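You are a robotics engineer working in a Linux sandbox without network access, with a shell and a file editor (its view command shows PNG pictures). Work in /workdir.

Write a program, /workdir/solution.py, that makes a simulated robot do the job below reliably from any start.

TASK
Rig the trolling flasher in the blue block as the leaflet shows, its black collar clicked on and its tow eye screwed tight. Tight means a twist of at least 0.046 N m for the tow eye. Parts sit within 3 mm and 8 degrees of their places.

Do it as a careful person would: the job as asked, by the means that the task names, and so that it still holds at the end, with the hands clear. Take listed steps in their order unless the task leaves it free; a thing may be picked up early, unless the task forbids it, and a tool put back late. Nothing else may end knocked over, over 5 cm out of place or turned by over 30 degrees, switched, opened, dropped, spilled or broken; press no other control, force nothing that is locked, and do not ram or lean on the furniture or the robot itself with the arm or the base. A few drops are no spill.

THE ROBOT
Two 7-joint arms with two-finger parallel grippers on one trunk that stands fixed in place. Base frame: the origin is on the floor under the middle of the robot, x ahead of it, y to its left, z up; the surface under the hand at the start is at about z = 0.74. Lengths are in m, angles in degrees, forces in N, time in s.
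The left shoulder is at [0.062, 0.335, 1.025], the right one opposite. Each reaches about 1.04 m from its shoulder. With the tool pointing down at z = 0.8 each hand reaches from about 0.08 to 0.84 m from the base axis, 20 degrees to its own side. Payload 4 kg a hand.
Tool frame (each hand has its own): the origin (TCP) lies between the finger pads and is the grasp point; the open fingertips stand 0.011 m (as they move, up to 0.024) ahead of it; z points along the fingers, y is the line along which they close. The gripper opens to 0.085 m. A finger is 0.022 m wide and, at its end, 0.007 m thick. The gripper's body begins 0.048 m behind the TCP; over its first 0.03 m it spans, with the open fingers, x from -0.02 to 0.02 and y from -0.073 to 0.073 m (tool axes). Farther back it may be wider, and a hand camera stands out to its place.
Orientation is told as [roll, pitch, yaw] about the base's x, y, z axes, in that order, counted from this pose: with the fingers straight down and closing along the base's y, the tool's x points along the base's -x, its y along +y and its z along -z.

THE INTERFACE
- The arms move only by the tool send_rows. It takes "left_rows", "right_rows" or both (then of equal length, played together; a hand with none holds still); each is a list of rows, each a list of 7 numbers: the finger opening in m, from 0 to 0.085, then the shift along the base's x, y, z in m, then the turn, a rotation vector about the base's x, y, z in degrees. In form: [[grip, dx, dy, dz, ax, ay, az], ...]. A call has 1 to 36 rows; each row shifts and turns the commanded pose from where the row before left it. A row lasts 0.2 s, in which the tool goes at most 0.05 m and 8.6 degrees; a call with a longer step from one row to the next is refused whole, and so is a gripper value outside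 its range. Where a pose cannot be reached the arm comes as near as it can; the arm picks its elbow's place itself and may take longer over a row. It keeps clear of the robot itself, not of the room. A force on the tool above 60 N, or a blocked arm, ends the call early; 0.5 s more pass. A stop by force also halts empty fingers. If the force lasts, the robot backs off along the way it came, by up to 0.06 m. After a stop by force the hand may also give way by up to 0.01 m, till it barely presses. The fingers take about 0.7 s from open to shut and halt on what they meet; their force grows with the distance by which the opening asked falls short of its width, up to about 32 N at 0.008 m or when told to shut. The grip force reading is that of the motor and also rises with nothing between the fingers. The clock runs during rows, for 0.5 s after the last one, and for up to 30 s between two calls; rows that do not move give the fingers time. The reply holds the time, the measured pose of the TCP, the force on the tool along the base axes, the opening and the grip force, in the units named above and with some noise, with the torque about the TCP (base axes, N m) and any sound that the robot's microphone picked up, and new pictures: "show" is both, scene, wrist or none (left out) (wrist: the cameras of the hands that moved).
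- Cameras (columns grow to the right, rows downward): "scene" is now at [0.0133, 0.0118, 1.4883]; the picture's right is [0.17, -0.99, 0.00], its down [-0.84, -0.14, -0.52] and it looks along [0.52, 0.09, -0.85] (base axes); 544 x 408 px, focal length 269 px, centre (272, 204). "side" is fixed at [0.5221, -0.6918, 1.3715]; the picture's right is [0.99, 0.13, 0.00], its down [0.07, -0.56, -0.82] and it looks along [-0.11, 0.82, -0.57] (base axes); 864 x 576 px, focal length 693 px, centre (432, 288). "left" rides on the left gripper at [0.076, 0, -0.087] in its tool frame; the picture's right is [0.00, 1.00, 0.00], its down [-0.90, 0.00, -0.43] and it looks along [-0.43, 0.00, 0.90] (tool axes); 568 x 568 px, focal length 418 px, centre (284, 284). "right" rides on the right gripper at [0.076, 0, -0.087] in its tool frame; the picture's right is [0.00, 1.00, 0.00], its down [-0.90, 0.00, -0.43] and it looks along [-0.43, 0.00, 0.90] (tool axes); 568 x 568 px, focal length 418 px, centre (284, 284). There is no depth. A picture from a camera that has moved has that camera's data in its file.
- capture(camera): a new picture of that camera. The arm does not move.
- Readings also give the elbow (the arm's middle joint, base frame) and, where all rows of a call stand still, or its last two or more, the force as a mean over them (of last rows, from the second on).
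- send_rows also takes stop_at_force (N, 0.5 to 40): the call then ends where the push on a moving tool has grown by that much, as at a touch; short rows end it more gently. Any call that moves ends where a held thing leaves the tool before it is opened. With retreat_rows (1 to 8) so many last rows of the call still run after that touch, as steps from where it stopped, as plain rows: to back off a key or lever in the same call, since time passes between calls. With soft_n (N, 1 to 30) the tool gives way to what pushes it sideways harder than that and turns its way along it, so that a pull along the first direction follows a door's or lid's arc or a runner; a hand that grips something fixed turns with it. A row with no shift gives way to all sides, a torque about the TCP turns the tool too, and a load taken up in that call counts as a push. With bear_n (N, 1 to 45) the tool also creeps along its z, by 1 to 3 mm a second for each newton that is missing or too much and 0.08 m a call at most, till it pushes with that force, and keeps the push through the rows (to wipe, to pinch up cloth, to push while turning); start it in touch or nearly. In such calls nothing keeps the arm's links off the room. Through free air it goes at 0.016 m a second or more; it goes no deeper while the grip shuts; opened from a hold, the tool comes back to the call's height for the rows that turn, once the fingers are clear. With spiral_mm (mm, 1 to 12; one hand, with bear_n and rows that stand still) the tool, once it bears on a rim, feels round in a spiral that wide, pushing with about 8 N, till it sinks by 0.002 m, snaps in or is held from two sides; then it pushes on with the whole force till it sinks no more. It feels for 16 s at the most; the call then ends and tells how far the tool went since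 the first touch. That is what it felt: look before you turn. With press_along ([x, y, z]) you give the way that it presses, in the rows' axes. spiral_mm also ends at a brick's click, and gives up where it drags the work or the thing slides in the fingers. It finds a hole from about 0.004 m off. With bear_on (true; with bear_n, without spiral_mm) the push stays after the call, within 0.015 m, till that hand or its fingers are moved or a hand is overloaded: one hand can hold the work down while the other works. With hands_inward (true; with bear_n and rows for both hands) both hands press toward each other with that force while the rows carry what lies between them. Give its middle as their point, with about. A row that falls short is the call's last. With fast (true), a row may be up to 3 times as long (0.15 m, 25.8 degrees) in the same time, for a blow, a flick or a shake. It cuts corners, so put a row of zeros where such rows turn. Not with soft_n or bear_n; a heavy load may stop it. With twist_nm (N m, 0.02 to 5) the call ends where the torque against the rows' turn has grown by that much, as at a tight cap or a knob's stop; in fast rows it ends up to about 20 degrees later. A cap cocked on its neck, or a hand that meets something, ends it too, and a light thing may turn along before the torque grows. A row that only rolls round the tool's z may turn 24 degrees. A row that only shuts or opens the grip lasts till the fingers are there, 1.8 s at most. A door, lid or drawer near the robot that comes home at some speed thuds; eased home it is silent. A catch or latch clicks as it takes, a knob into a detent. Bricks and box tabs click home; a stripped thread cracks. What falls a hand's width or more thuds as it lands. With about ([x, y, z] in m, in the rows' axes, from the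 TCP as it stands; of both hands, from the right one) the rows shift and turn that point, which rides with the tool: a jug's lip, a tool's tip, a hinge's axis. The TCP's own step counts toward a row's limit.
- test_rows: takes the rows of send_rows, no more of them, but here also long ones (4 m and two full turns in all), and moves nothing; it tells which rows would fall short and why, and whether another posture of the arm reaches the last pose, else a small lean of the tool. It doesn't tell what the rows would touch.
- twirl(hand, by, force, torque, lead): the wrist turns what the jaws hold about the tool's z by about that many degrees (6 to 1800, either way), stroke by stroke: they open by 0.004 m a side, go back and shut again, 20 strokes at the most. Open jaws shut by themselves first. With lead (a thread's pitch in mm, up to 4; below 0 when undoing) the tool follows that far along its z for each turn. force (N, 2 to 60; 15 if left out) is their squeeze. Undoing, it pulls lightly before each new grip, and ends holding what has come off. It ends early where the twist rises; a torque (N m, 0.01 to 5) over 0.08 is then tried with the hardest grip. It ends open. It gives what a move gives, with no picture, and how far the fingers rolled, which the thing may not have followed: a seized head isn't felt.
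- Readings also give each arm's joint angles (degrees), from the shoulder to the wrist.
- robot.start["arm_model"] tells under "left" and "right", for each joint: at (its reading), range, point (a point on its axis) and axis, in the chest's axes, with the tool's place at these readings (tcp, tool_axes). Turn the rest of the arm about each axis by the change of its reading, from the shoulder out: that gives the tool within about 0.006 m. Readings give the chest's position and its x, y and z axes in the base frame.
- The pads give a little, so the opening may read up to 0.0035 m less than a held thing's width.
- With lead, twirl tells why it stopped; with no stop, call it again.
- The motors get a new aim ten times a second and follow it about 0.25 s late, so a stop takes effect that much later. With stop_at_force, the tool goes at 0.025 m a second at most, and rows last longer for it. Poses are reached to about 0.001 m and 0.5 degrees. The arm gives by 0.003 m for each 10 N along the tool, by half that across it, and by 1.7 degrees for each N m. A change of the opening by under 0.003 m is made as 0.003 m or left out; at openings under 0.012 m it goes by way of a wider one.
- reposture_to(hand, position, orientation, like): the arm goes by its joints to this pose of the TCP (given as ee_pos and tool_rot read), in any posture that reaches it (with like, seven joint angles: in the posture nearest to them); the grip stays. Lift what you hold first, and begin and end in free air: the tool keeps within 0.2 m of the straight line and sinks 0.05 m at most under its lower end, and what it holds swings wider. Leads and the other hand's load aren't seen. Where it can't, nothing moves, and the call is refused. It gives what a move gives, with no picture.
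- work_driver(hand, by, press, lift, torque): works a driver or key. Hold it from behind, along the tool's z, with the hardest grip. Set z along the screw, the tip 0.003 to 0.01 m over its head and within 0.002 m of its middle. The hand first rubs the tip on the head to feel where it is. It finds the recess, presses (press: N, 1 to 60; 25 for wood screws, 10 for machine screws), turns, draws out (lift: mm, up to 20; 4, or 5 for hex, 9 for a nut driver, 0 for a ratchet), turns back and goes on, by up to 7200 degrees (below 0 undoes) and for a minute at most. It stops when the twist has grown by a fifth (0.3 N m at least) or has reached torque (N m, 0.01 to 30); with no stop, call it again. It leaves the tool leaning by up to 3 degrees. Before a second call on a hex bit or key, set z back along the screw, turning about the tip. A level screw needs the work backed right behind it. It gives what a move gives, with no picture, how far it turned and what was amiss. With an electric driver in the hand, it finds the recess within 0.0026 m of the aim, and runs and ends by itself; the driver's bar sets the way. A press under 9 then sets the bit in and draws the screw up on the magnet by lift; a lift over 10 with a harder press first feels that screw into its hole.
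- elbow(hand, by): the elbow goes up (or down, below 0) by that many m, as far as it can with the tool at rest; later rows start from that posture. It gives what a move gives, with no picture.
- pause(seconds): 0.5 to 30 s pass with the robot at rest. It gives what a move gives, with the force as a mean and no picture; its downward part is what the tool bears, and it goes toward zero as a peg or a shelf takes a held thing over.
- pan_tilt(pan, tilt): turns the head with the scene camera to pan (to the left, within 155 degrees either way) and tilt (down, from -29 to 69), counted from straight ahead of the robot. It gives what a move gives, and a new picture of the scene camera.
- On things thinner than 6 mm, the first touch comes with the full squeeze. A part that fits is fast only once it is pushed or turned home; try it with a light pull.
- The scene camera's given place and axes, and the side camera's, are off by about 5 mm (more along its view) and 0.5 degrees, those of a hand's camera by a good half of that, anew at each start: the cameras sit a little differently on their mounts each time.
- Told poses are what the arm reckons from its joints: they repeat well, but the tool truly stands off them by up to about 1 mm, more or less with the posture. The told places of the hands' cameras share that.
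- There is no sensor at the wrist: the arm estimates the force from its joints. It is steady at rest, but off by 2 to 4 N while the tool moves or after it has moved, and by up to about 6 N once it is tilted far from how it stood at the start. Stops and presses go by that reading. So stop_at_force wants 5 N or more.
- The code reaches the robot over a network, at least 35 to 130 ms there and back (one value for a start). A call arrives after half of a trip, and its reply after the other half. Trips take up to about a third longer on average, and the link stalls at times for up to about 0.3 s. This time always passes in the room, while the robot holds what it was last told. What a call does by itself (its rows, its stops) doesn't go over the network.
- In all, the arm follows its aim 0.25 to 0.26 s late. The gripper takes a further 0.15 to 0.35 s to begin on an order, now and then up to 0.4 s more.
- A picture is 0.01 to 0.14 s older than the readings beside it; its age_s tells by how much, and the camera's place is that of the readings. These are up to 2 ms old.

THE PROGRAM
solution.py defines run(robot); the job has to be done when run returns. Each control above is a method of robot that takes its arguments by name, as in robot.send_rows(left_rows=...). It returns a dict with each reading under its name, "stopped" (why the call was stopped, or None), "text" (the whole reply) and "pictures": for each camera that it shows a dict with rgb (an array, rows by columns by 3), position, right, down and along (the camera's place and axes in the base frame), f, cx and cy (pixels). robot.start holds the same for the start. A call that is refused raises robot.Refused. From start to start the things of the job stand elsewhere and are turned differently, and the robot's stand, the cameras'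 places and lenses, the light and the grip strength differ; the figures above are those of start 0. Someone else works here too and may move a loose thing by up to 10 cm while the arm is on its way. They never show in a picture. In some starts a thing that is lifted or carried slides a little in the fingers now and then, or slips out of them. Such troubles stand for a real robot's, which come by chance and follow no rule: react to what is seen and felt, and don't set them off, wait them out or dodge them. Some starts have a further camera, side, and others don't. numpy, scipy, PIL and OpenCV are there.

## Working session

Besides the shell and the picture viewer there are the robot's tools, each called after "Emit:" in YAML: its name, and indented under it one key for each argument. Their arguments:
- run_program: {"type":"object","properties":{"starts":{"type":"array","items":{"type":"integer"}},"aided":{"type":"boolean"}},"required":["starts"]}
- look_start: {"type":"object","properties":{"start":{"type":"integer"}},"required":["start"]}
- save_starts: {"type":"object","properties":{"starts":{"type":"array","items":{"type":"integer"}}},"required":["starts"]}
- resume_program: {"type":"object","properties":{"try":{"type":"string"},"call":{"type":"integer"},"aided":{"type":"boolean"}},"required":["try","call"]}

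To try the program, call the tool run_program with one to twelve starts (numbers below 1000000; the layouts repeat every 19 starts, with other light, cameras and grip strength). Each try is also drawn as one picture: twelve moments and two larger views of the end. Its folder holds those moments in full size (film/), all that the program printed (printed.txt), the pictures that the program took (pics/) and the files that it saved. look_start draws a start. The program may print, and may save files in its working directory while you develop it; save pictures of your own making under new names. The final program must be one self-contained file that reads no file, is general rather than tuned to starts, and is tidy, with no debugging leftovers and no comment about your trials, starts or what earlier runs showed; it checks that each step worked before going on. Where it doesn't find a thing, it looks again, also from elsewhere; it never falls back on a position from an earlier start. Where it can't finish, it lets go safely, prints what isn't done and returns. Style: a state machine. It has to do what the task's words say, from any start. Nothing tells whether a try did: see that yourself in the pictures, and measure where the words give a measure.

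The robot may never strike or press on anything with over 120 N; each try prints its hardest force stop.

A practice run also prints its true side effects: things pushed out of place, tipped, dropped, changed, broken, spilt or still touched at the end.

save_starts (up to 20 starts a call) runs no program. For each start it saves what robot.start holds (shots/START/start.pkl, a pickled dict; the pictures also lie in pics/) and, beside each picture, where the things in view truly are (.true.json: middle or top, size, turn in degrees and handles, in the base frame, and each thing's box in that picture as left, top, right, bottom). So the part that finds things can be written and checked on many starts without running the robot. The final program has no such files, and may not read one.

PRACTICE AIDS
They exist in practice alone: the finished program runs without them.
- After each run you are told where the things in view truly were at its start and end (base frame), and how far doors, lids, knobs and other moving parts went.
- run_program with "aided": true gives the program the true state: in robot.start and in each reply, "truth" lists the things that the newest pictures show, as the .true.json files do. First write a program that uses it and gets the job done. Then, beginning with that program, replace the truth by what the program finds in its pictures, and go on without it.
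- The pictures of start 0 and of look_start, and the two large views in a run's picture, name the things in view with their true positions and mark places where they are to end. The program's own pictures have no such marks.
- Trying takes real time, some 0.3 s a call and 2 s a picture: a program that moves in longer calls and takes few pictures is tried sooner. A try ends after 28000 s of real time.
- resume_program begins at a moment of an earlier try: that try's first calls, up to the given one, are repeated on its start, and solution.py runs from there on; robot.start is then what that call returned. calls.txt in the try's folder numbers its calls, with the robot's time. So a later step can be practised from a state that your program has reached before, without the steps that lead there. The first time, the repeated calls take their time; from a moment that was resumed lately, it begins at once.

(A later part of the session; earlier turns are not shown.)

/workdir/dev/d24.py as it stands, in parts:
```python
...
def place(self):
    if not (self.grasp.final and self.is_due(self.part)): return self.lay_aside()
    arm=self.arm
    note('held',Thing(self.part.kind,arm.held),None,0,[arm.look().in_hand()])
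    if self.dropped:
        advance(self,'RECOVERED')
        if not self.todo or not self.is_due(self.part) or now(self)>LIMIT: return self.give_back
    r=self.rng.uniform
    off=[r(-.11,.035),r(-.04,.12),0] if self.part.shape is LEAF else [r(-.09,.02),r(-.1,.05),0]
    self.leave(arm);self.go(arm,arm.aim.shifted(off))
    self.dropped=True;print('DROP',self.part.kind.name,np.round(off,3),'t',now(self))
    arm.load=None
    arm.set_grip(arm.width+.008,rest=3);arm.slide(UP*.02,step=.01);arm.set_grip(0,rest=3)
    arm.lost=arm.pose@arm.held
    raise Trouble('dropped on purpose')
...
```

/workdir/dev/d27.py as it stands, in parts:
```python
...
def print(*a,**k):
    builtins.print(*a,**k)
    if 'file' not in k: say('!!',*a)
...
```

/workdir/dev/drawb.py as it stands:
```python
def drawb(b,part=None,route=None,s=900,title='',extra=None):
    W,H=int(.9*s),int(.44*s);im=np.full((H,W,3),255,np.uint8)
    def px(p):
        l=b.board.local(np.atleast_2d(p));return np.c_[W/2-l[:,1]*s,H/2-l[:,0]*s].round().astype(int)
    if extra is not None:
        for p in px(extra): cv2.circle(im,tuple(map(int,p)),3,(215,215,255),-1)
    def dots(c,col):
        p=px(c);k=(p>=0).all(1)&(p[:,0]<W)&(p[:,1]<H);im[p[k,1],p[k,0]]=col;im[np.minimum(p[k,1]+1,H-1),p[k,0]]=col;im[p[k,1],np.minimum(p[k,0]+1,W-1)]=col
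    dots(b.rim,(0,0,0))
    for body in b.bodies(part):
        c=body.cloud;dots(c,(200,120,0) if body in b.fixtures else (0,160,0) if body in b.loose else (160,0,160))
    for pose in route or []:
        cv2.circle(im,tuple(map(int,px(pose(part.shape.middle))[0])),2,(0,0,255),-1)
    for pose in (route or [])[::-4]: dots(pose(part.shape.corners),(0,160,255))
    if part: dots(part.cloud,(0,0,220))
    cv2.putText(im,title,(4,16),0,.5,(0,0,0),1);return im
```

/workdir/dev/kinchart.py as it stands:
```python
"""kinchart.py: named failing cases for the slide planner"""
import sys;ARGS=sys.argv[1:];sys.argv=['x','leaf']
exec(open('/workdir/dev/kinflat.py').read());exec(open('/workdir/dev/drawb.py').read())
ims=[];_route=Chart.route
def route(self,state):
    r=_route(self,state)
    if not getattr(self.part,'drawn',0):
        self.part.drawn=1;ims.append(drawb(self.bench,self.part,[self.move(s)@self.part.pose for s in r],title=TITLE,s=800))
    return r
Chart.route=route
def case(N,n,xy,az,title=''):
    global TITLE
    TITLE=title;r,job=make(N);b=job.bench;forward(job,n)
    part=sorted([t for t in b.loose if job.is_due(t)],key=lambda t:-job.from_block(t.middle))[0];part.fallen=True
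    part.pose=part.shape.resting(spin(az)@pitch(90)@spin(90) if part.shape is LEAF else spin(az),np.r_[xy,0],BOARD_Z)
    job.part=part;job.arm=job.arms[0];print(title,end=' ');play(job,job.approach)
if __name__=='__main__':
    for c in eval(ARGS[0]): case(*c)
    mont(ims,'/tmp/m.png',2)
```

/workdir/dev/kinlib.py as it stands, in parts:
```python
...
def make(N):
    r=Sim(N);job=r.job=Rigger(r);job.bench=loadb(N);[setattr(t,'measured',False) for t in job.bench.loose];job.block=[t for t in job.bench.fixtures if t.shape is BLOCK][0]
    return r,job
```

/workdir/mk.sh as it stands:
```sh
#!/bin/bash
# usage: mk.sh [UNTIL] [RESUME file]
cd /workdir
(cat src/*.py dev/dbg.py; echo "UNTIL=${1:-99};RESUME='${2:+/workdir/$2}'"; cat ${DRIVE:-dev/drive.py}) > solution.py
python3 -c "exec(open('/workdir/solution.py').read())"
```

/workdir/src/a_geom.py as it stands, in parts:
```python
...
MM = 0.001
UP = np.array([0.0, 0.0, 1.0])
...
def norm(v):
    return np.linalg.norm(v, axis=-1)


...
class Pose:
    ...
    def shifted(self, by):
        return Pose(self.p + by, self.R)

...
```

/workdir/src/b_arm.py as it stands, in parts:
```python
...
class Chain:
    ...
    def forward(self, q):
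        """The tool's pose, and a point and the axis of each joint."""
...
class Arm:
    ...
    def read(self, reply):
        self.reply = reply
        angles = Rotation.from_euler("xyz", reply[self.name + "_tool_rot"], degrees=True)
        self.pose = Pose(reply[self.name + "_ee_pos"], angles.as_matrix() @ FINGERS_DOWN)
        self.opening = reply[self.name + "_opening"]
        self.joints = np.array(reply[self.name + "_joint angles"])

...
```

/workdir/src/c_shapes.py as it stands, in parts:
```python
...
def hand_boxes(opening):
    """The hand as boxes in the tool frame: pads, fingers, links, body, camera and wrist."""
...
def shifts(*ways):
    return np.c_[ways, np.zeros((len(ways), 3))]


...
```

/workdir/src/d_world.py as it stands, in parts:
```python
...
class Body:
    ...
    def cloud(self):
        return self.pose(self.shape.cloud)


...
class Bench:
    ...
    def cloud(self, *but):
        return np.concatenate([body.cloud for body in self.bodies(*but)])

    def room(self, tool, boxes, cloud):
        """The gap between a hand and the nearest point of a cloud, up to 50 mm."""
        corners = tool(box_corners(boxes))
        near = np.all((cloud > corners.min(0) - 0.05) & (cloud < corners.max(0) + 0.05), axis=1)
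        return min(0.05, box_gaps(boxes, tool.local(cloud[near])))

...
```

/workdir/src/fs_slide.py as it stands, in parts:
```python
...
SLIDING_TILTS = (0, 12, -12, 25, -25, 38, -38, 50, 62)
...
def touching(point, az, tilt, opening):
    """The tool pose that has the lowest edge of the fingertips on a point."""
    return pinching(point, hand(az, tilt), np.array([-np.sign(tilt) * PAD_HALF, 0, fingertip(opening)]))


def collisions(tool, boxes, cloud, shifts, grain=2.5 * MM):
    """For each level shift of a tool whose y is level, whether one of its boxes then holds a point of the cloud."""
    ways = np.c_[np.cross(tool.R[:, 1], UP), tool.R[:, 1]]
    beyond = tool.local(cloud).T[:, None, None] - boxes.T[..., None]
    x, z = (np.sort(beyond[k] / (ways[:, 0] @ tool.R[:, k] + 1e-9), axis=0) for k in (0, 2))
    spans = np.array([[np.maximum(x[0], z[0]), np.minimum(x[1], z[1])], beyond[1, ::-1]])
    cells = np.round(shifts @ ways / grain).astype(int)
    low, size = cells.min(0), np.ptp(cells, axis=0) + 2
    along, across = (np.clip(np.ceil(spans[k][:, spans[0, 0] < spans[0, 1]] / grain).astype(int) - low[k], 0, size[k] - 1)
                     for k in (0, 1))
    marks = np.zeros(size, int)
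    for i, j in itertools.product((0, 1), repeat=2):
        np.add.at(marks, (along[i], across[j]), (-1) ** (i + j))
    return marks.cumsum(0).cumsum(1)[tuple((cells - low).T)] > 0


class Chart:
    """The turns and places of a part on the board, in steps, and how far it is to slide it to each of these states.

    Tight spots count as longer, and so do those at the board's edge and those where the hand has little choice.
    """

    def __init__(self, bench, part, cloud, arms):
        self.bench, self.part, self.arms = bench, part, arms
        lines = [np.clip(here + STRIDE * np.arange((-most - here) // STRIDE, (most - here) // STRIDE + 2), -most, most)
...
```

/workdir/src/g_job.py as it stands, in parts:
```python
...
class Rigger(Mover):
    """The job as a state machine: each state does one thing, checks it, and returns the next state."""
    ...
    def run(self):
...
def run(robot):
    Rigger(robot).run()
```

View /tmp/m.png

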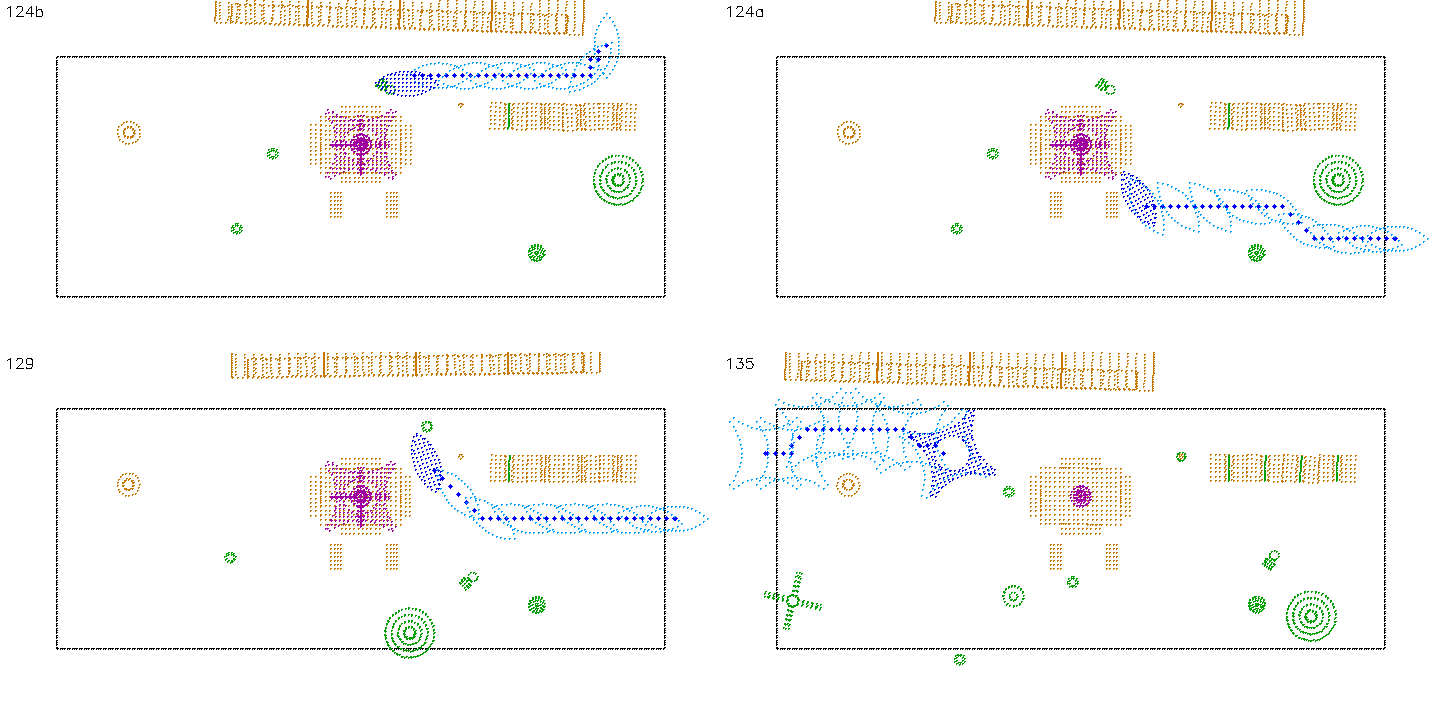

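```bash
cd /workdir && grep -n "^class Sheet" -A36 src/c_shapes.py; cat > /tmp/p.py <<'E'
import sys;sys.argv=['x']
exec(open('/workdir/dev/kinchart.py').read().split("if __name__")[0])
import cProfile,pstats
cProfile.run("case(15,11,(.617,-.172),20,'129')",'/tmp/prof');pstats.Stats('/tmp/prof').sort_stats('cumtime').print_stats(22)
E
OMP_NUM_THREADS=1 OPENBLAS_NUM_THREADS=1 python3 /tmp/p.py | cut -c1-150
```

```text
97:class Sheet:
98-    """A thin flat piece, given by its rim and a round hole."""
99-
100-    def __init__(self, rim, place=None, bore=0.0):
101-        self.corners, self.place, self.bore = np.c_[rim, np.zeros(len(rim))] * MM, place or Pose(), bore * MM
102-
103-    def edges(self, eye):
104-        pairs = zip(self.corners, np.roll(self.corners, -1, 0))
105-        rim = [segment(a, b, max(1, round(norm(b - a) / (3 * MM)))) for a, b in pairs]
106-        return stack(rim + [ring_edge(self.bore, 0)[:2]] * (self.bore > 0))
107-
108-    def holds(self, points):
109-        return np.zeros(points.shape[:-1], bool)
110-
111-    def draw(self, mask, pixels):
112-        fill(mask, pixels(self.corners))
113-
114-    def cloud(self):
115-        low, high = self.corners.min(0), self.corners.max(0)
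116-        step = max(5 * MM, norm(high - low) / 30)
117-        grid = np.mgrid[low[0]:high[0]:step, low[1]:high[1]:step, 0:1].reshape(3, -1).T
118-        rim = (self.corners[:, :2] / MM).astype(np.float32)
119-        inside = np.array([cv2.pointPolygonTest(rim, tuple(point[:2] / MM), True) > 1 for point in grid])
120-        return np.concatenate([self.edges(None)[0][::2], grid[inside & (norm(grid) > self.bore)]])
121-
122-
123-def fill(mask, polygon):
124-    return cv2.fillPoly(mask, [np.round(np.reshape(polygon, (-1, 2)) * 16).astype(np.int32)], 1, shift=4)
125-
126-
127-class Shape:
128-    """A thing made of pieces; its z is its axis, counted from its foot."""
129-
130-    SIGHT_STEPS = np.array([0.5, 1, 1.7, 2.6, 3.8, 5.5, 8, 11, 15, 19, 24, 30, 38, 48]) * MM
131-
132-    def __init__(self, *pieces, face=None):
133-        self.pieces, self.face = pieces, face
129 43s leaf at [ 0.083 -0.082  0.   ] az 19 lean 89: touch r(-69,-11) -> [ 0.01 -0.3 ] az 69 (12s) touch r(-20,0) -> [ 0.01 -0.35] az 69 (12s) touch 
Mon Dec 28 23:42:15 2026    /tmp/prof

         2292724 function calls (2288059 primitive calls) in 42.806 seconds

   Ordered by: cumulative time
   List reduced from 541 to 22 due to restriction <22>

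   ncalls  tottime  percall  cumtime  percall filename:lineno(function)
        1    0.000    0.000   42.806   42.806 {built-in method builtins.exec}
        1    0.000    0.000   42.806   42.806 <string>:1(<module>)
        1    0.000    0.000   42.806   42.806 <string>:11(case)
        1    0.010    0.010   42.797   42.797 <string>:8(play)
        3    0.001    0.000   37.296   12.432 /workdir/src/g_job.py:519(slide_part)
        3    0.009    0.003   30.934   10.311 /workdir/src/fs_slide.py:39(__init__)
      144    0.543    0.004   28.718    0.199 /workdir/src/fs_slide.py:79(hand_fits)
     1296    3.584    0.003   25.977    0.020 /workdir/src/fs_slide.py:17(collisions)
        3    0.002    0.001   14.864    4.955 /workdir/src/fs_slide.py:90(ways_to_turn)
        3    0.000    0.000   13.869    4.623 /workdir/src/fs_slide.py:97(ways_to_drag)
       14    0.008    0.001   13.867    0.990 {built-in method builtins.sum}
       39    0.001    0.000   13.858    0.355 /workdir/src/fs_slide.py:99(<genexpr>)
   131022   11.929    0.000   11.929    0.000 {method 'reduce' of 'numpy.ufunc' objects}
     3888    0.609    0.000   11.735    0.003 /workdir/src/fs_slide.py:21(<genexpr>)
     2750   10.910    0.004   10.910    0.004 {method 'sort' of 'numpy.ndarray' objects}
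       20    0.041    0.002    8.114    0.406 /workdir/src/g_job.py:202(grasps)
    10485    0.719    0.000    7.981    0.001 /workdir/src/d_world.py:142(room)
    10485    1.657    0.000    6.017    0.001 /workdir/src/d_world.py:86(box_gaps)
30139/25854    0.015    0.000    5.205    0.000 {built-in method builtins.min}
     5142    0.018    0.000    5.170    0.001 /workdir/src/g_job.py:215(<genexpr>)
        3    0.002    0.001    5.160    1.720 /workdir/src/g_job.py:471(destination)
```

```bash
cd /workdir && python3 - <<'E'
s=open('/workdir/src/fs_slide.py').read()
a=s.index('    ways = np.c_[np.cross(tool.R');b=s.index('class Chart')
s=s[:a]+'''    ways = np.array([np.cross(tool.R[:, 1], UP), tool.R[:, 1]])
    beyond = (tool.R.T @ (cloud - tool.p).T)[:, None, None] - boxes.T[..., None]
    x, y, z = (past[::-1 if rate > 0 else 1] / rate for past, rate in zip(beyond, ways.sum(0) @ tool.R + 1e-9))
    enter, leave = np.maximum(x[0], z[0]), np.minimum(x[1], z[1])
    cells = np.round(ways @ shifts.T / grain).astype(int)
    low, high = cells.min(1, keepdims=True), cells.max(1, keepdims=True) + 1
    marks = np.zeros((high - low + 1).ravel(), int)
    for along, across, sign in ((enter, y[0], 1), (enter, y[1], -1), (leave, y[0], -1), (leave, y[1], 1)):
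        corners = np.ceil(np.array([along[enter < leave], across[enter < leave]]) / grain).astype(int)
        np.add.at(marks, tuple(np.clip(corners, low, high) - low), sign)
    return marks.cumsum(0).cumsum(1)[tuple(cells - low)] > 0


'''+s[b:]
open('/workdir/src/fs_slide.py','w').write(s)
E
cat > /tmp/c.py <<'E'
import sys;sys.argv=['x']
exec(open('/workdir/dev/kinchart.py').read().split("if __name__")[0])
r,job=make(3);forward(job,11);b=job.bench;c=b.cloud();rng=np.random.default_rng(0)
bad=tot=0
for k in range(30):
    tool=touching(b.board([0,0,.001]),rng.uniform(0,360),rng.choice(SLIDING_TILTS),.048);bx=hand_boxes(.048);sh=np.c_[rng.uniform(-.15,.15,100),rng.uniform(-.3,.3,100),np.zeros(100)]
    got=collisions(tool,bx,c,sh);ex=np.array([b.room(tool.shifted(s),bx,c) for s in sh]);w=got!=(ex<0);tot+=got.sum()
    if w.any(): print(k,(ex[w]/MM).round(1))
print(tot)
E
export OMP_NUM_THREADS=1 OPENBLAS_NUM_THREADS=1; python3 /tmp/c.py; python3 /tmp/p.py | cut -c1-150 | head -24
```

```text
0 [0.2]
2 [ 0.4 -0.2]
3 [-0.5]
5 [-0.  -0.5]
7 [0.1]
8 [0.6]
11 [-0.7 -0.2]
13 [ 0.  -0.1]
14 [-0.3  0.4]
16 [-0.7]
18 [0.4]
19 [0.2]
20 [-0.6]
22 [-0.  -0.2]
24 [-0.5  0. ]
25 [0.2 0.4]
26 [-0.3]
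28 [0.2]
29 [0.4]
1319
129 22s leaf at [ 0.083 -0.082  0.   ] az 19 lean 89: touch r(-69,-11) -> [ 0.01 -0.3 ] az 69 (6s) touch r(-20,0) -> [ 0.01 -0.35] az 69 (5s) touch r(
Mon Dec 28 23:43:10 2026    /tmp/prof

         2264212 function calls (2259547 primitive calls) in 21.538 seconds

   Ordered by: cumulative time
   List reduced from 540 to 22 due to restriction <22>

   ncalls  tottime  percall  cumtime  percall filename:lineno(function)
        1    0.000    0.000   21.538   21.538 {built-in method builtins.exec}
        1    0.000    0.000   21.537   21.537 <string>:1(<module>)
        1    0.000    0.000   21.537   21.537 <string>:11(case)
        1    0.006    0.006   21.528   21.528 <string>:8(play)
        3    0.001    0.000   16.315    5.438 /workdir/src/g_job.py:519(slide_part)
        3    0.010    0.003   10.452    3.484 /workdir/src/fs_slide.py:38(__init__)
      144    0.502    0.003    8.450    0.059 /workdir/src/fs_slide.py:78(hand_fits)
       20    0.038    0.002    7.549    0.377 /workdir/src/g_job.py:202(grasps)
    10485    0.673    0.000    7.437    0.001 /workdir/src/d_world.py:142(room)
   131022    6.273    0.000    6.273    0.000 {method 'reduce' of 'numpy.ufunc' objects}
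     1296    2.774    0.002    5.902    0.005 /workdir/src/fs_slide.py:17(collisions)
    10485    1.531    0.000    5.603    0.001 /workdir/src/d_world.py:86(box_gaps)
30139/25854    0.013    0.000    4.846    0.000 {built-in method builtins.min}
        3    0.003    0.001    4.814    1.605 /workdir/src/g_job.py:471(destination)
     5142    0.015    0.000    4.811    0.001 /workdir/src/g_job.py:215(<genexpr>)
```

```bash
cd /workdir && export OMP_NUM_THREADS=1 OPENBLAS_NUM_THREADS=1; (timeout 560 python3 dev/kinflat.py leaf $(seq 0 39) > /tmp/kl.txt 2>&1 &); timeout 560 python3 dev/kinflat.py star $(seq 0 39) > /tmp/ks.txt 2>&1; sleep 5; cut -c1-330 /tmp/kl.txt /tmp/ks.txt
```

```text
0 n=12 16s leaf at [ 0.056 -0.085  0.   ] az 5 lean 89: touch r(-84,-11) -> [ 0.02 -0.3 ] az 85 (5s) touch r(-4,0) -> [ 0.02 -0.39] az 85 (6s) shut r(86,-3) in 1.0 r(89,68) shut r(179,-7) in 1.0 r(0,-7) 
1 n=12 32s leaf at [ 0.05  -0.104  0.   ] az 57 lean 89: touch r(-32,-12) -> [ 0.11 -0.08] az 77 (10s) touch r(-12,0) -> [ 0.13 -0.15] az 137 (7s) touch r(47,0) -> [ 0.16 -0.16] az 177 (7s) shut r(-2,11) in 1.0 r(-90,-60) shut r(179,-7) in 1.0 r(0,-7) 
2 n=12 26s leaf at [ 0.128 -0.092  0.   ] az 38 lean 89: touch r(-51,11) -> [ 0.13 -0.11] az 138 (8s) touch r(48,0) -> [ 0.16 -0.12] az 178 (9s) shut r(-1,19) in 1.0 r(-94,-51) shut r(175,-7) in 1.0 r(0,-8) 
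3 n=12 17s leaf at [-0.027 -0.167  0.   ] az -150 lean 89: touch r(-60,0) -> [-0.03 -0.35] az 129 (6s) touch r(39,0) -> [-0.03 -0.39] az 89 (6s) shut r(-90,11) in 1.0 r(-90,-60) shut r(179,-7) in 1.0 r(0,-8) 
4 n=12 16s leaf at [ 0.079 -0.097  0.   ] az -176 lean 89: touch r(-86,0) -> [ 0.16 -0.11] az 173 (8s) shut r(-5,11) in 1.0 r(-90,-59) shut r(0,-8) in 1.0 r(0,-8) 
5 n=12 16s leaf at [ 0.031 -0.134  0.   ] az -72 lean 89: touch r(17,0) -> [ 0.   -0.34] az 37 (6s) touch r(-52,0) -> [ 0.   -0.39] az 87 (6s) shut r(87,-3) in 1.0 r(90,67) shut r(-179,-7) in 1.0 r(0,-7) 
6 n=12 9s leaf at [ 0.137 -0.234  0.   ] az 134 lean 89: touch r(44,0) -> [ 0.16 -0.23] az 174 (6s) shut r(-4,11) in 1.0 r(-94,-59) shut r(175,-7) in 1.0 r(0,-7) 
7 n=12 27s leaf at [-0.034 -0.158  0.   ] az -133 lean 89: touch r(-43,0) -> [ 0.12 -0.1 ] az 176 (9s) touch r(86,0) -> [ 0.16 -0.1 ] az 176 (9s) shut r(-3,11) in 1.0 r(-89,-60) shut r(-179,-7) in 1.0 r(0,-8) 
8 n=12 16s leaf at [ 0.019 -0.22   0.   ] az -76 lean 89: touch r(13,0) -> [-0.   -0.35] az 133 (7s) touch r(43,0) -> [-0.   -0.39] az 94 (6s) shut r(-86,3) in 1.0 r(-90,-68) shut r(0,-8) in 1.0 r(0,-7) 
9 n=12 27s leaf at [ 0.058 -0.111  0.   ] az -80 lean 89: touch r(9,0) -> [ 0.12 -0.09] az -160 (8s) touch r(-70,0) -> [ 0.16 -0.1 ] az 179 (8s) shut r(0,11) in 1.0 r(-94,-59) shut r(-4,-8) in 1.0 r(0,-8) 
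10 n=12 14s leaf at [ 0.017 -0.125  0.   ] az 52 lean 89: touch r(-37,0) -> [-0.07 -0.35] az 82 (5s) touch r(-7,0) -> [-0.07 -0.39] az 81 (5s) shut r(82,-3) in 1.0 r(89,67) shut r(0,-8) in 1.0 r(0,-8) 
11 n=12 28s leaf at [ 0.13  -0.132  0.   ] az 10 lean 89: touch r(-79,0) -> [ 0.13 -0.1 ] az 140 (10s) touch r(50,0) -> [ 0.16 -0.11] az -179 (8s) shut r(0,11) in 1.0 r(-92,-59) shut r(177,-7) in 1.0 r(0,-7) 
12 n=12 14s leaf at [-0.003 -0.133  0.   ] az 104 lean 89: touch r(14,-11) -> [-0.08 -0.34] az 84 (6s) touch r(-5,-11) -> [-0.08 -0.39] az 84 (5s) shut r(85,-19) in 1.0 r(87,51) shut r(177,-7) in 1.0 r(0,-7) 
13 n=12 33s leaf at [-0.074 -0.008  0.   ] az 94 lean 89: touch l(-175,0) -> [-0.01  0.11] az 134 (8s) touch l(44,0) -> [0.12 0.11] az 174 (7s) touch l(-95,0) -> [0.16 0.11] az 173 (8s) shut l(-5,27) in 1.0 l(90,-44) shut r(0,-8) in 1.0 r(0,-8) 
14 n=12 18s leaf at [ 0.012 -0.12   0.   ] az -50 lean 89: touch r(39,0) -> [-0.01 -0.34] az 39 (7s) touch r(-50,-12) -> [-0.01 -0.39] az 89 (7s) shut r(-90,3) in 1.0 r(-90,-67) shut r(179,-7) in 1.0 r(0,-8) 
15 n=12 15s leaf at [ 0.023 -0.124  0.   ] az 150 lean 89: touch r(60,0) -> [ 0.01 -0.34] az 120 (6s) touch r(30,0) -> [ 0.01 -0.39] az 90 (5s) shut r(-89,11) in 1.0 r(-91,-59) shut r(178,-7) in 1.0 r(0,-8) 
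16 n=12 26s leaf at [-0.018 -0.12   0.   ] az -98 lean 89: touch r(-8,0) -> [ 0.12 -0.09] az -178 (8s) touch r(91,0) -> [ 0.16 -0.09] az -178 (9s) shut r(1,11) in 1.0 r(-90,-60) shut r(179,-7) in 1.0 r(0,-8) 
17 n=12 20s leaf at [ 0.016 -0.094  0.   ] az -164 lean 89: touch r(-74,0) -> [ 0.12 -0.11] az 155 (7s) touch r(65,0) -> [ 0.16 -0.12] az 174 (6s) shut r(-4,11) in 1.0 r(-92,-60) shut r(177,-7) in 1.0 r(0,-8) 
18 n=12 31s leaf at [ 0.025 -0.128  0.   ] az 29 lean 89: touch r(-60,0) -> [ 0.13 -0.1 ] az 129 (9s) touch r(39,0) -> [ 0.16 -0.08] az 179 (9s) shut r(0,11) in 1.0 r(-90,-60) shut r(0,-8) in 1.0 r(0,-7) 
19 n=12 17s leaf at [ 0.003 -0.165  0.   ] az 132 lean 89: touch r(42,0) -> [ 0.   -0.34] az 92 (6s) touch r(2,0) -> [ 0.   -0.39] az 92 (6s) shut r(92,-3) in 1.0 r(89,68) shut r(179,-7) in 1.0 r(0,-7) 
20 n=12 16s leaf at [ 0.028 -0.218  0.   ] az -67 lean 89: touch r(22,0) -> [ 0.01 -0.35] az 62 (6s) touch r(-27,0) -> [ 0.01 -0.39] az 82 (6s) shut r(83,-3) in 1.0 r(88,68) shut r(178,-7) in 1.0 r(0,-7) 
21 n=12 25s leaf at [ 0.136 -0.138  0.   ] az 79 lean 89: touch r(-10,12) -> [ 0.13 -0.11] az 139 (8s) touch r(49,0) -> [ 0.16 -0.12] az 179 (8s) shut r(0,11) in 1.0 r(-94,-59) shut r(-4,-8) in 1.0 r(0,-8) 
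22 n=12 16s leaf at [ 0.023 -0.212  0.   ] az -124 lean 89: touch r(-34,0) -> [-0.01 -0.35] az 135 (6s) touch r(45,0) -> [-0.01 -0.39] az 95 (6s) shut r(-85,11) in 1.0 r(-90,-60) shut r(179,-7) in 1.0 r(0,-8) 
23 n=12 37s leaf at [ 0.067 -0.098  0.   ] az 40 lean 89: touch r(-49,0) -> [ 0.03 -0.12] az 110 (10s) touch r(20,12) -> [ 0.12 -0.1 ] az 170 (10s) touch r(80,0) -> [ 0.16 -0.1 ] az -179 (8s) shut r(0,11) in 1.0 r(-90,-59) shut r(179,-7) in 1.0 r(0,-8) 
0 n=4 14s disc star at [ 0.005  0.26  -0.   ] az 0 lean 0: touch l(-9,0) -> [-0.02  0.35] az 53 (6s) touch l(-39,0) -> [-0.02  0.39] az 89 (6s) shut l(88,33) >l(0,52) 
1 n=4 8s disc star at [ 0.084  0.227 -0.   ] az 0 lean 0: touch l(20,0) -> [0.16 0.27] az 0 (6s) shut l(-1,33) >l(0,52) 
2 n=4 13s disc star at [ 0.067  0.157 -0.   ] az 0 lean 0: touch l(0,0) -> [0.11 0.35] az 53 (7s) touch l(60,0) -> [0.1  0.39] az 89 (6s) shut l(91,33) >l(0,51) 
3 n=4 7s disc star at [-0.047  0.305 -0.   ] az 0 lean 0: touch l(0,0) -> [-0.05  0.39] az 89 (6s) shut l(89,33) >l(-90,52) 
4 n=4 13s disc star at [ 0.051  0.183 -0.   ] az 0 lean 0: touch l(0,0) -> [0.13 0.28] az 53 (6s) touch l(30,0) -> [0.16 0.29] az 0 (6s) shut l(6,33) >l(-89,52) 
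5 n=4 22s disc star at [ 0.029  0.239 -0.   ] az 0 lean 0: touch l(-59,0) -> [0.12 0.22] az 53 (6s) touch l(-39,0) -> [0.16 0.22] az 0 (7s) shut l(-6,33) >l(-70,52) [thread 8s] 
6 n=4 13s disc star at [-0.013  0.137 -0.   ] az 0 lean 0: touch l(0,0) -> [-0.02  0.35] az 53 (6s) touch l(40,0) -> [-0.02  0.39] az 89 (6s) shut l(83,33) >l(-90,51) 
7 n=4 15s disc star at [ 0.061  0.165 -0.   ] az 0 lean 0: touch l(0,0) -> [0.12 0.23] az 53 (6s) touch l(-59,0) -> [0.16 0.24] az 0 (6s) shut l(-1,33) >l(-89,51) 
8 n=4 8s disc star at [ 0.123  0.229 -0.   ] az 0 lean 0: touch r(90,24) -> [0.16 0.23] az 0 (6s) shut r(-1,33) >r(89,52) 
9 n=4 6s disc star at [ 0.13   0.207 -0.   ] az 0 lean 0: touch l(-49,0) -> [0.16 0.25] az 0 (5s) shut l(2,33) >l(0,51) 
10 n=4 14s disc star at [ 0.049  0.191 -0.   ] az 0 lean 0: touch l(-39,0) -> [0.12 0.23] az 53 (7s) touch l(-39,0) -> [0.16 0.24] az 0 (6s) shut l(-1,33) >l(0,51) 
11 n=4 15s disc star at [ 0.032  0.141 -0.   ] az 0 lean 0: touch r(60,12) -> [0.12 0.14] az 53 (6s) touch r(50,12) -> [0.16 0.14] az 0 (6s) shut r(1,33) >r(89,52) 
12 n=4 7s disc star at [ 0.128  0.301 -0.   ] az 0 lean 0: touch l(-49,0) -> [0.16 0.3 ] az 0 (6s) shut l(5,33) >l(-90,52) 
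13 n=4 15s disc star at [-0.079  0.112 -0.   ] az 0 lean 0: touch l(0,0) -> [0.1  0.22] az 53 (7s) touch l(-59,0) -> [0.16 0.22] az 0 (7s) shut l(4,33) >l(-90,52) 
14 n=4 47s disc star at [ 0.079  0.223 -0.   ] az 0 lean 0: touch r(80,24) -> [0.16 0.25] az 0 (6s) shut l(-6,33) >l(-70,51) [thread 40s] 
15 n=4 6s disc star at [ 0.003  0.351 -0.   ] az 0 lean 0: touch l(-49,0) -> [0.   0.39] az 89 (5s) shut l(90,33) >l(-90,52) 
16 n=4 7s disc star at [ 0.089  0.189 -0.   ] az 0 lean 0: touch l(-120,0) -> [0.16 0.23] az 0 (6s) shut l(0,33) >l(-90,52) 
17 n=4 7s disc star at [ 0.114  0.142 -0.   ] az 0 lean 0: touch l(-69,0) -> [0.16 0.12] az 0 (5s) shut l(6,33) >l(-89,51) 
18 n=4 51s disc star at [ 0.024  0.15  -0.   ] az 0 lean 0: touch l(0,0) -> [0.11 0.27] az 53 (6s) touch l(19,0) -> [0.16 0.27] az 0 (6s) shut l(-4,33) [thread 31s] back l(-59,52) [put_back 7s] shut l(-59,52) >l(-89,52) 
19 n=4 7s disc star at [ 0.129  0.213 -0.   ] az 0 lean 0: touch l(-39,0) -> [0.16 0.22] az 0 (6s) shut l(0,33) >l(0,52) 
20 n=4 14s disc star at [-0.006  0.152 -0.   ] az 0 lean 0: touch l(0,0) -> [0.11 0.24] az 53 (6s) touch l(-39,0) -> [0.16 0.26] az 0 (6s) shut l(2,33) >l(0,52) 
21 n=4 6s disc star at [ 0.116  0.317 -0.   ] az 0 lean 0: touch l(-29,0) -> [0.1  0.39] az 89 (6s) shut l(96,33) >l(0,51) 
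22 n=4 14s disc star at [ 0.005  0.199 -0.   ] az 0 lean 0: touch r(60,24) -> [0.12 0.2 ] az 53 (6s) touch r(50,25) -> [0.16 0.2 ] az 0 (6s) shut r(-1,33) >r(89,51) 
23 n=4 13s disc star at [ 0.029  0.22  -0.   ] az 0 lean 0: touch l(10,-11) -> [-0.02  0.35] az 53 (7s) touch l(-39,-11) -> [-0.02  0.39] az 90 (5s) shut l(91,33) >l(-89,52) 
24 n=4 11s disc star at [ 0.067  0.212 -0.   ] az 0 lean 0: touch l(-49,0) -> [0.12 0.22] az 53 (5s) touch l(-49,0) -> [0.16 0.22] az 0 (5s) shut l(1,33) >l(-90,52) 
25 n=4 12s disc star at [-0.029  0.121 -0.   ] az 0 lean 0: touch l(0,0) -> [-0.03  0.34] az 53 (5s) touch l(40,0) -> [-0.03  0.39] az 89 (5s) shut l(96,33) >l(-90,51) 
26 n=4 12s disc star at [ 0.008  0.208 -0.   ] az 0 lean 0: touch l(20,0) -> [0.12 0.23] az 53 (6s) touch l(60,0) -> [0.16 0.24] az 0 (5s) shut l(5,33) >l(-89,51) 
27 n=4 14s disc star at [-0.042  0.194 -0.   ] az 0 lean 0: touch l(20,-11) -> [-0.04  0.34] az 53 (6s) touch l(-19,-11) -> [-0.04  0.39] az 89 (7s) shut l(89,33) >l(-90,51) 
28 n=4 7s disc star at [ 0.123  0.257 -0.   ] az 0 lean 0: touch l(10,0) -> [0.16 0.26] az 0 (7s) shut l(-3,33) >l(0,51) 
29 n=4 15s disc star at [-0.026  0.104 -0.   ] az 0 lean 0: touch l(0,0) -> [0.11 0.22] az 53 (7s) touch l(-30,0) -> [0.16 0.23] az 0 (7s) shut l(4,33) >l(0,51) 
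30 n=4 16s disc star at [ 0.011  0.212 -0.   ] az 0 lean 0: touch r(50,24) -> [0.12 0.21] az 53 (7s) touch r(59,24) -> [0.16 0.21] az 0 (8s) shut r(-1,33) >r(89,52) 
31 n=4 51s disc star at [ 0.073  0.207 -0.   ] az 0 lean 0: touch l(-59,0) -> [0.13 0.28] az 53 (6s) touch l(30,0) -> [0.16 0.28] az 0 (6s) shut l(-2,33) [thread 32s] back l(-59,52) shut l(-59,52) >l(-90,52) 
32 n=4 11s disc star at [ 0.106  0.23  -0.   ] az 0 lean 0: touch l(40,0) -> [0.16 0.23] az 0 (8s) shut l(-6,33) >l(-90,52) 
33 n=4 54s disc star at [ 0.042  0.127 -0.   ] az 0 lean 0: touch l(0,0) -> [0.12 0.26] az 53 (6s) touch l(19,0) -> [0.16 0.26] az 0 (6s) shut l(-5,33) >l(-70,51) [thread 41s] 
34 n=4 11s disc star at [-0.024  0.274 -0.   ] az 0 lean 0: touch l(0,0) -> [-0.02  0.34] az 53 (5s) touch l(-29,0) -> [-0.02  0.39] az 89 (5s) shut l(89,33) >l(-90,52) 
```

```bash
cd /workdir && cat dev/d24.py > dev/d32.py && cat >> dev/d32.py <<'E'
LIMIT=850
_init=Chart.__init__;FORCE=[0,0]
def init(self,bench,part,cloud,arms):
    _init(self,bench,part,cloud,arms)
    if FORCE[0] and part.flat:
        FORCE[0]=0;print('FORCED DRAG')
        self.tolls=self.tolls[0],np.where(norm(self.shifts)<.055,np.inf,self.tolls[1]);self.turning_sides=lambda:[];self.spots=self.spots[1:]
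Chart.__init__=init
_place=Rigger.place
def place2(self):
    try: return _place(self)
    except Trouble:
        FORCE[1]+=1;FORCE[0]=FORCE[1]%2;raise
Rigger.place=place2
E
sed -i 's/off=\[r(-.11,.035),r(-.04,.12),0\] if self.part.shape is LEAF else \[r(-.09,.02),r(-.1,.05),0\]/off=[r(-.1,.025),r(.02,.17),0] if self.part.shape is LEAF else [r(-.09,.02),r(-.13,-.03),0]/' dev/d32.py; grep -n "off=" dev/d32.py; DRIVE=dev/d32.py ./mk.sh; export OMP_NUM_THREADS=1 OPENBLAS_NUM_THREADS=1; nohup nice -n 19 sh -c 'python3 dev/kinflat.py base $(seq 0 11) > /tmp/kb.txt 2>&1; python3 dev/kinflat.py steep $(seq 0 15) > /tmp/kst.txt 2>&1; python3 dev/kinhem.py "range(60)" > /tmp/kh.txt 2>&1; python3 dev/kinflat.py shaft $(seq 0 15) > /tmp/ksh.txt 2>&1; python3 dev/kinflat.py leaf $(seq 40 100) > /tmp/kl2.txt 2>&1' > /dev/null 2>&1 &
```

```text
43:    off=[r(-.1,.025),r(.02,.17),0] if self.part.shape is LEAF else [r(-.09,.02),r(-.13,-.03),0]
```

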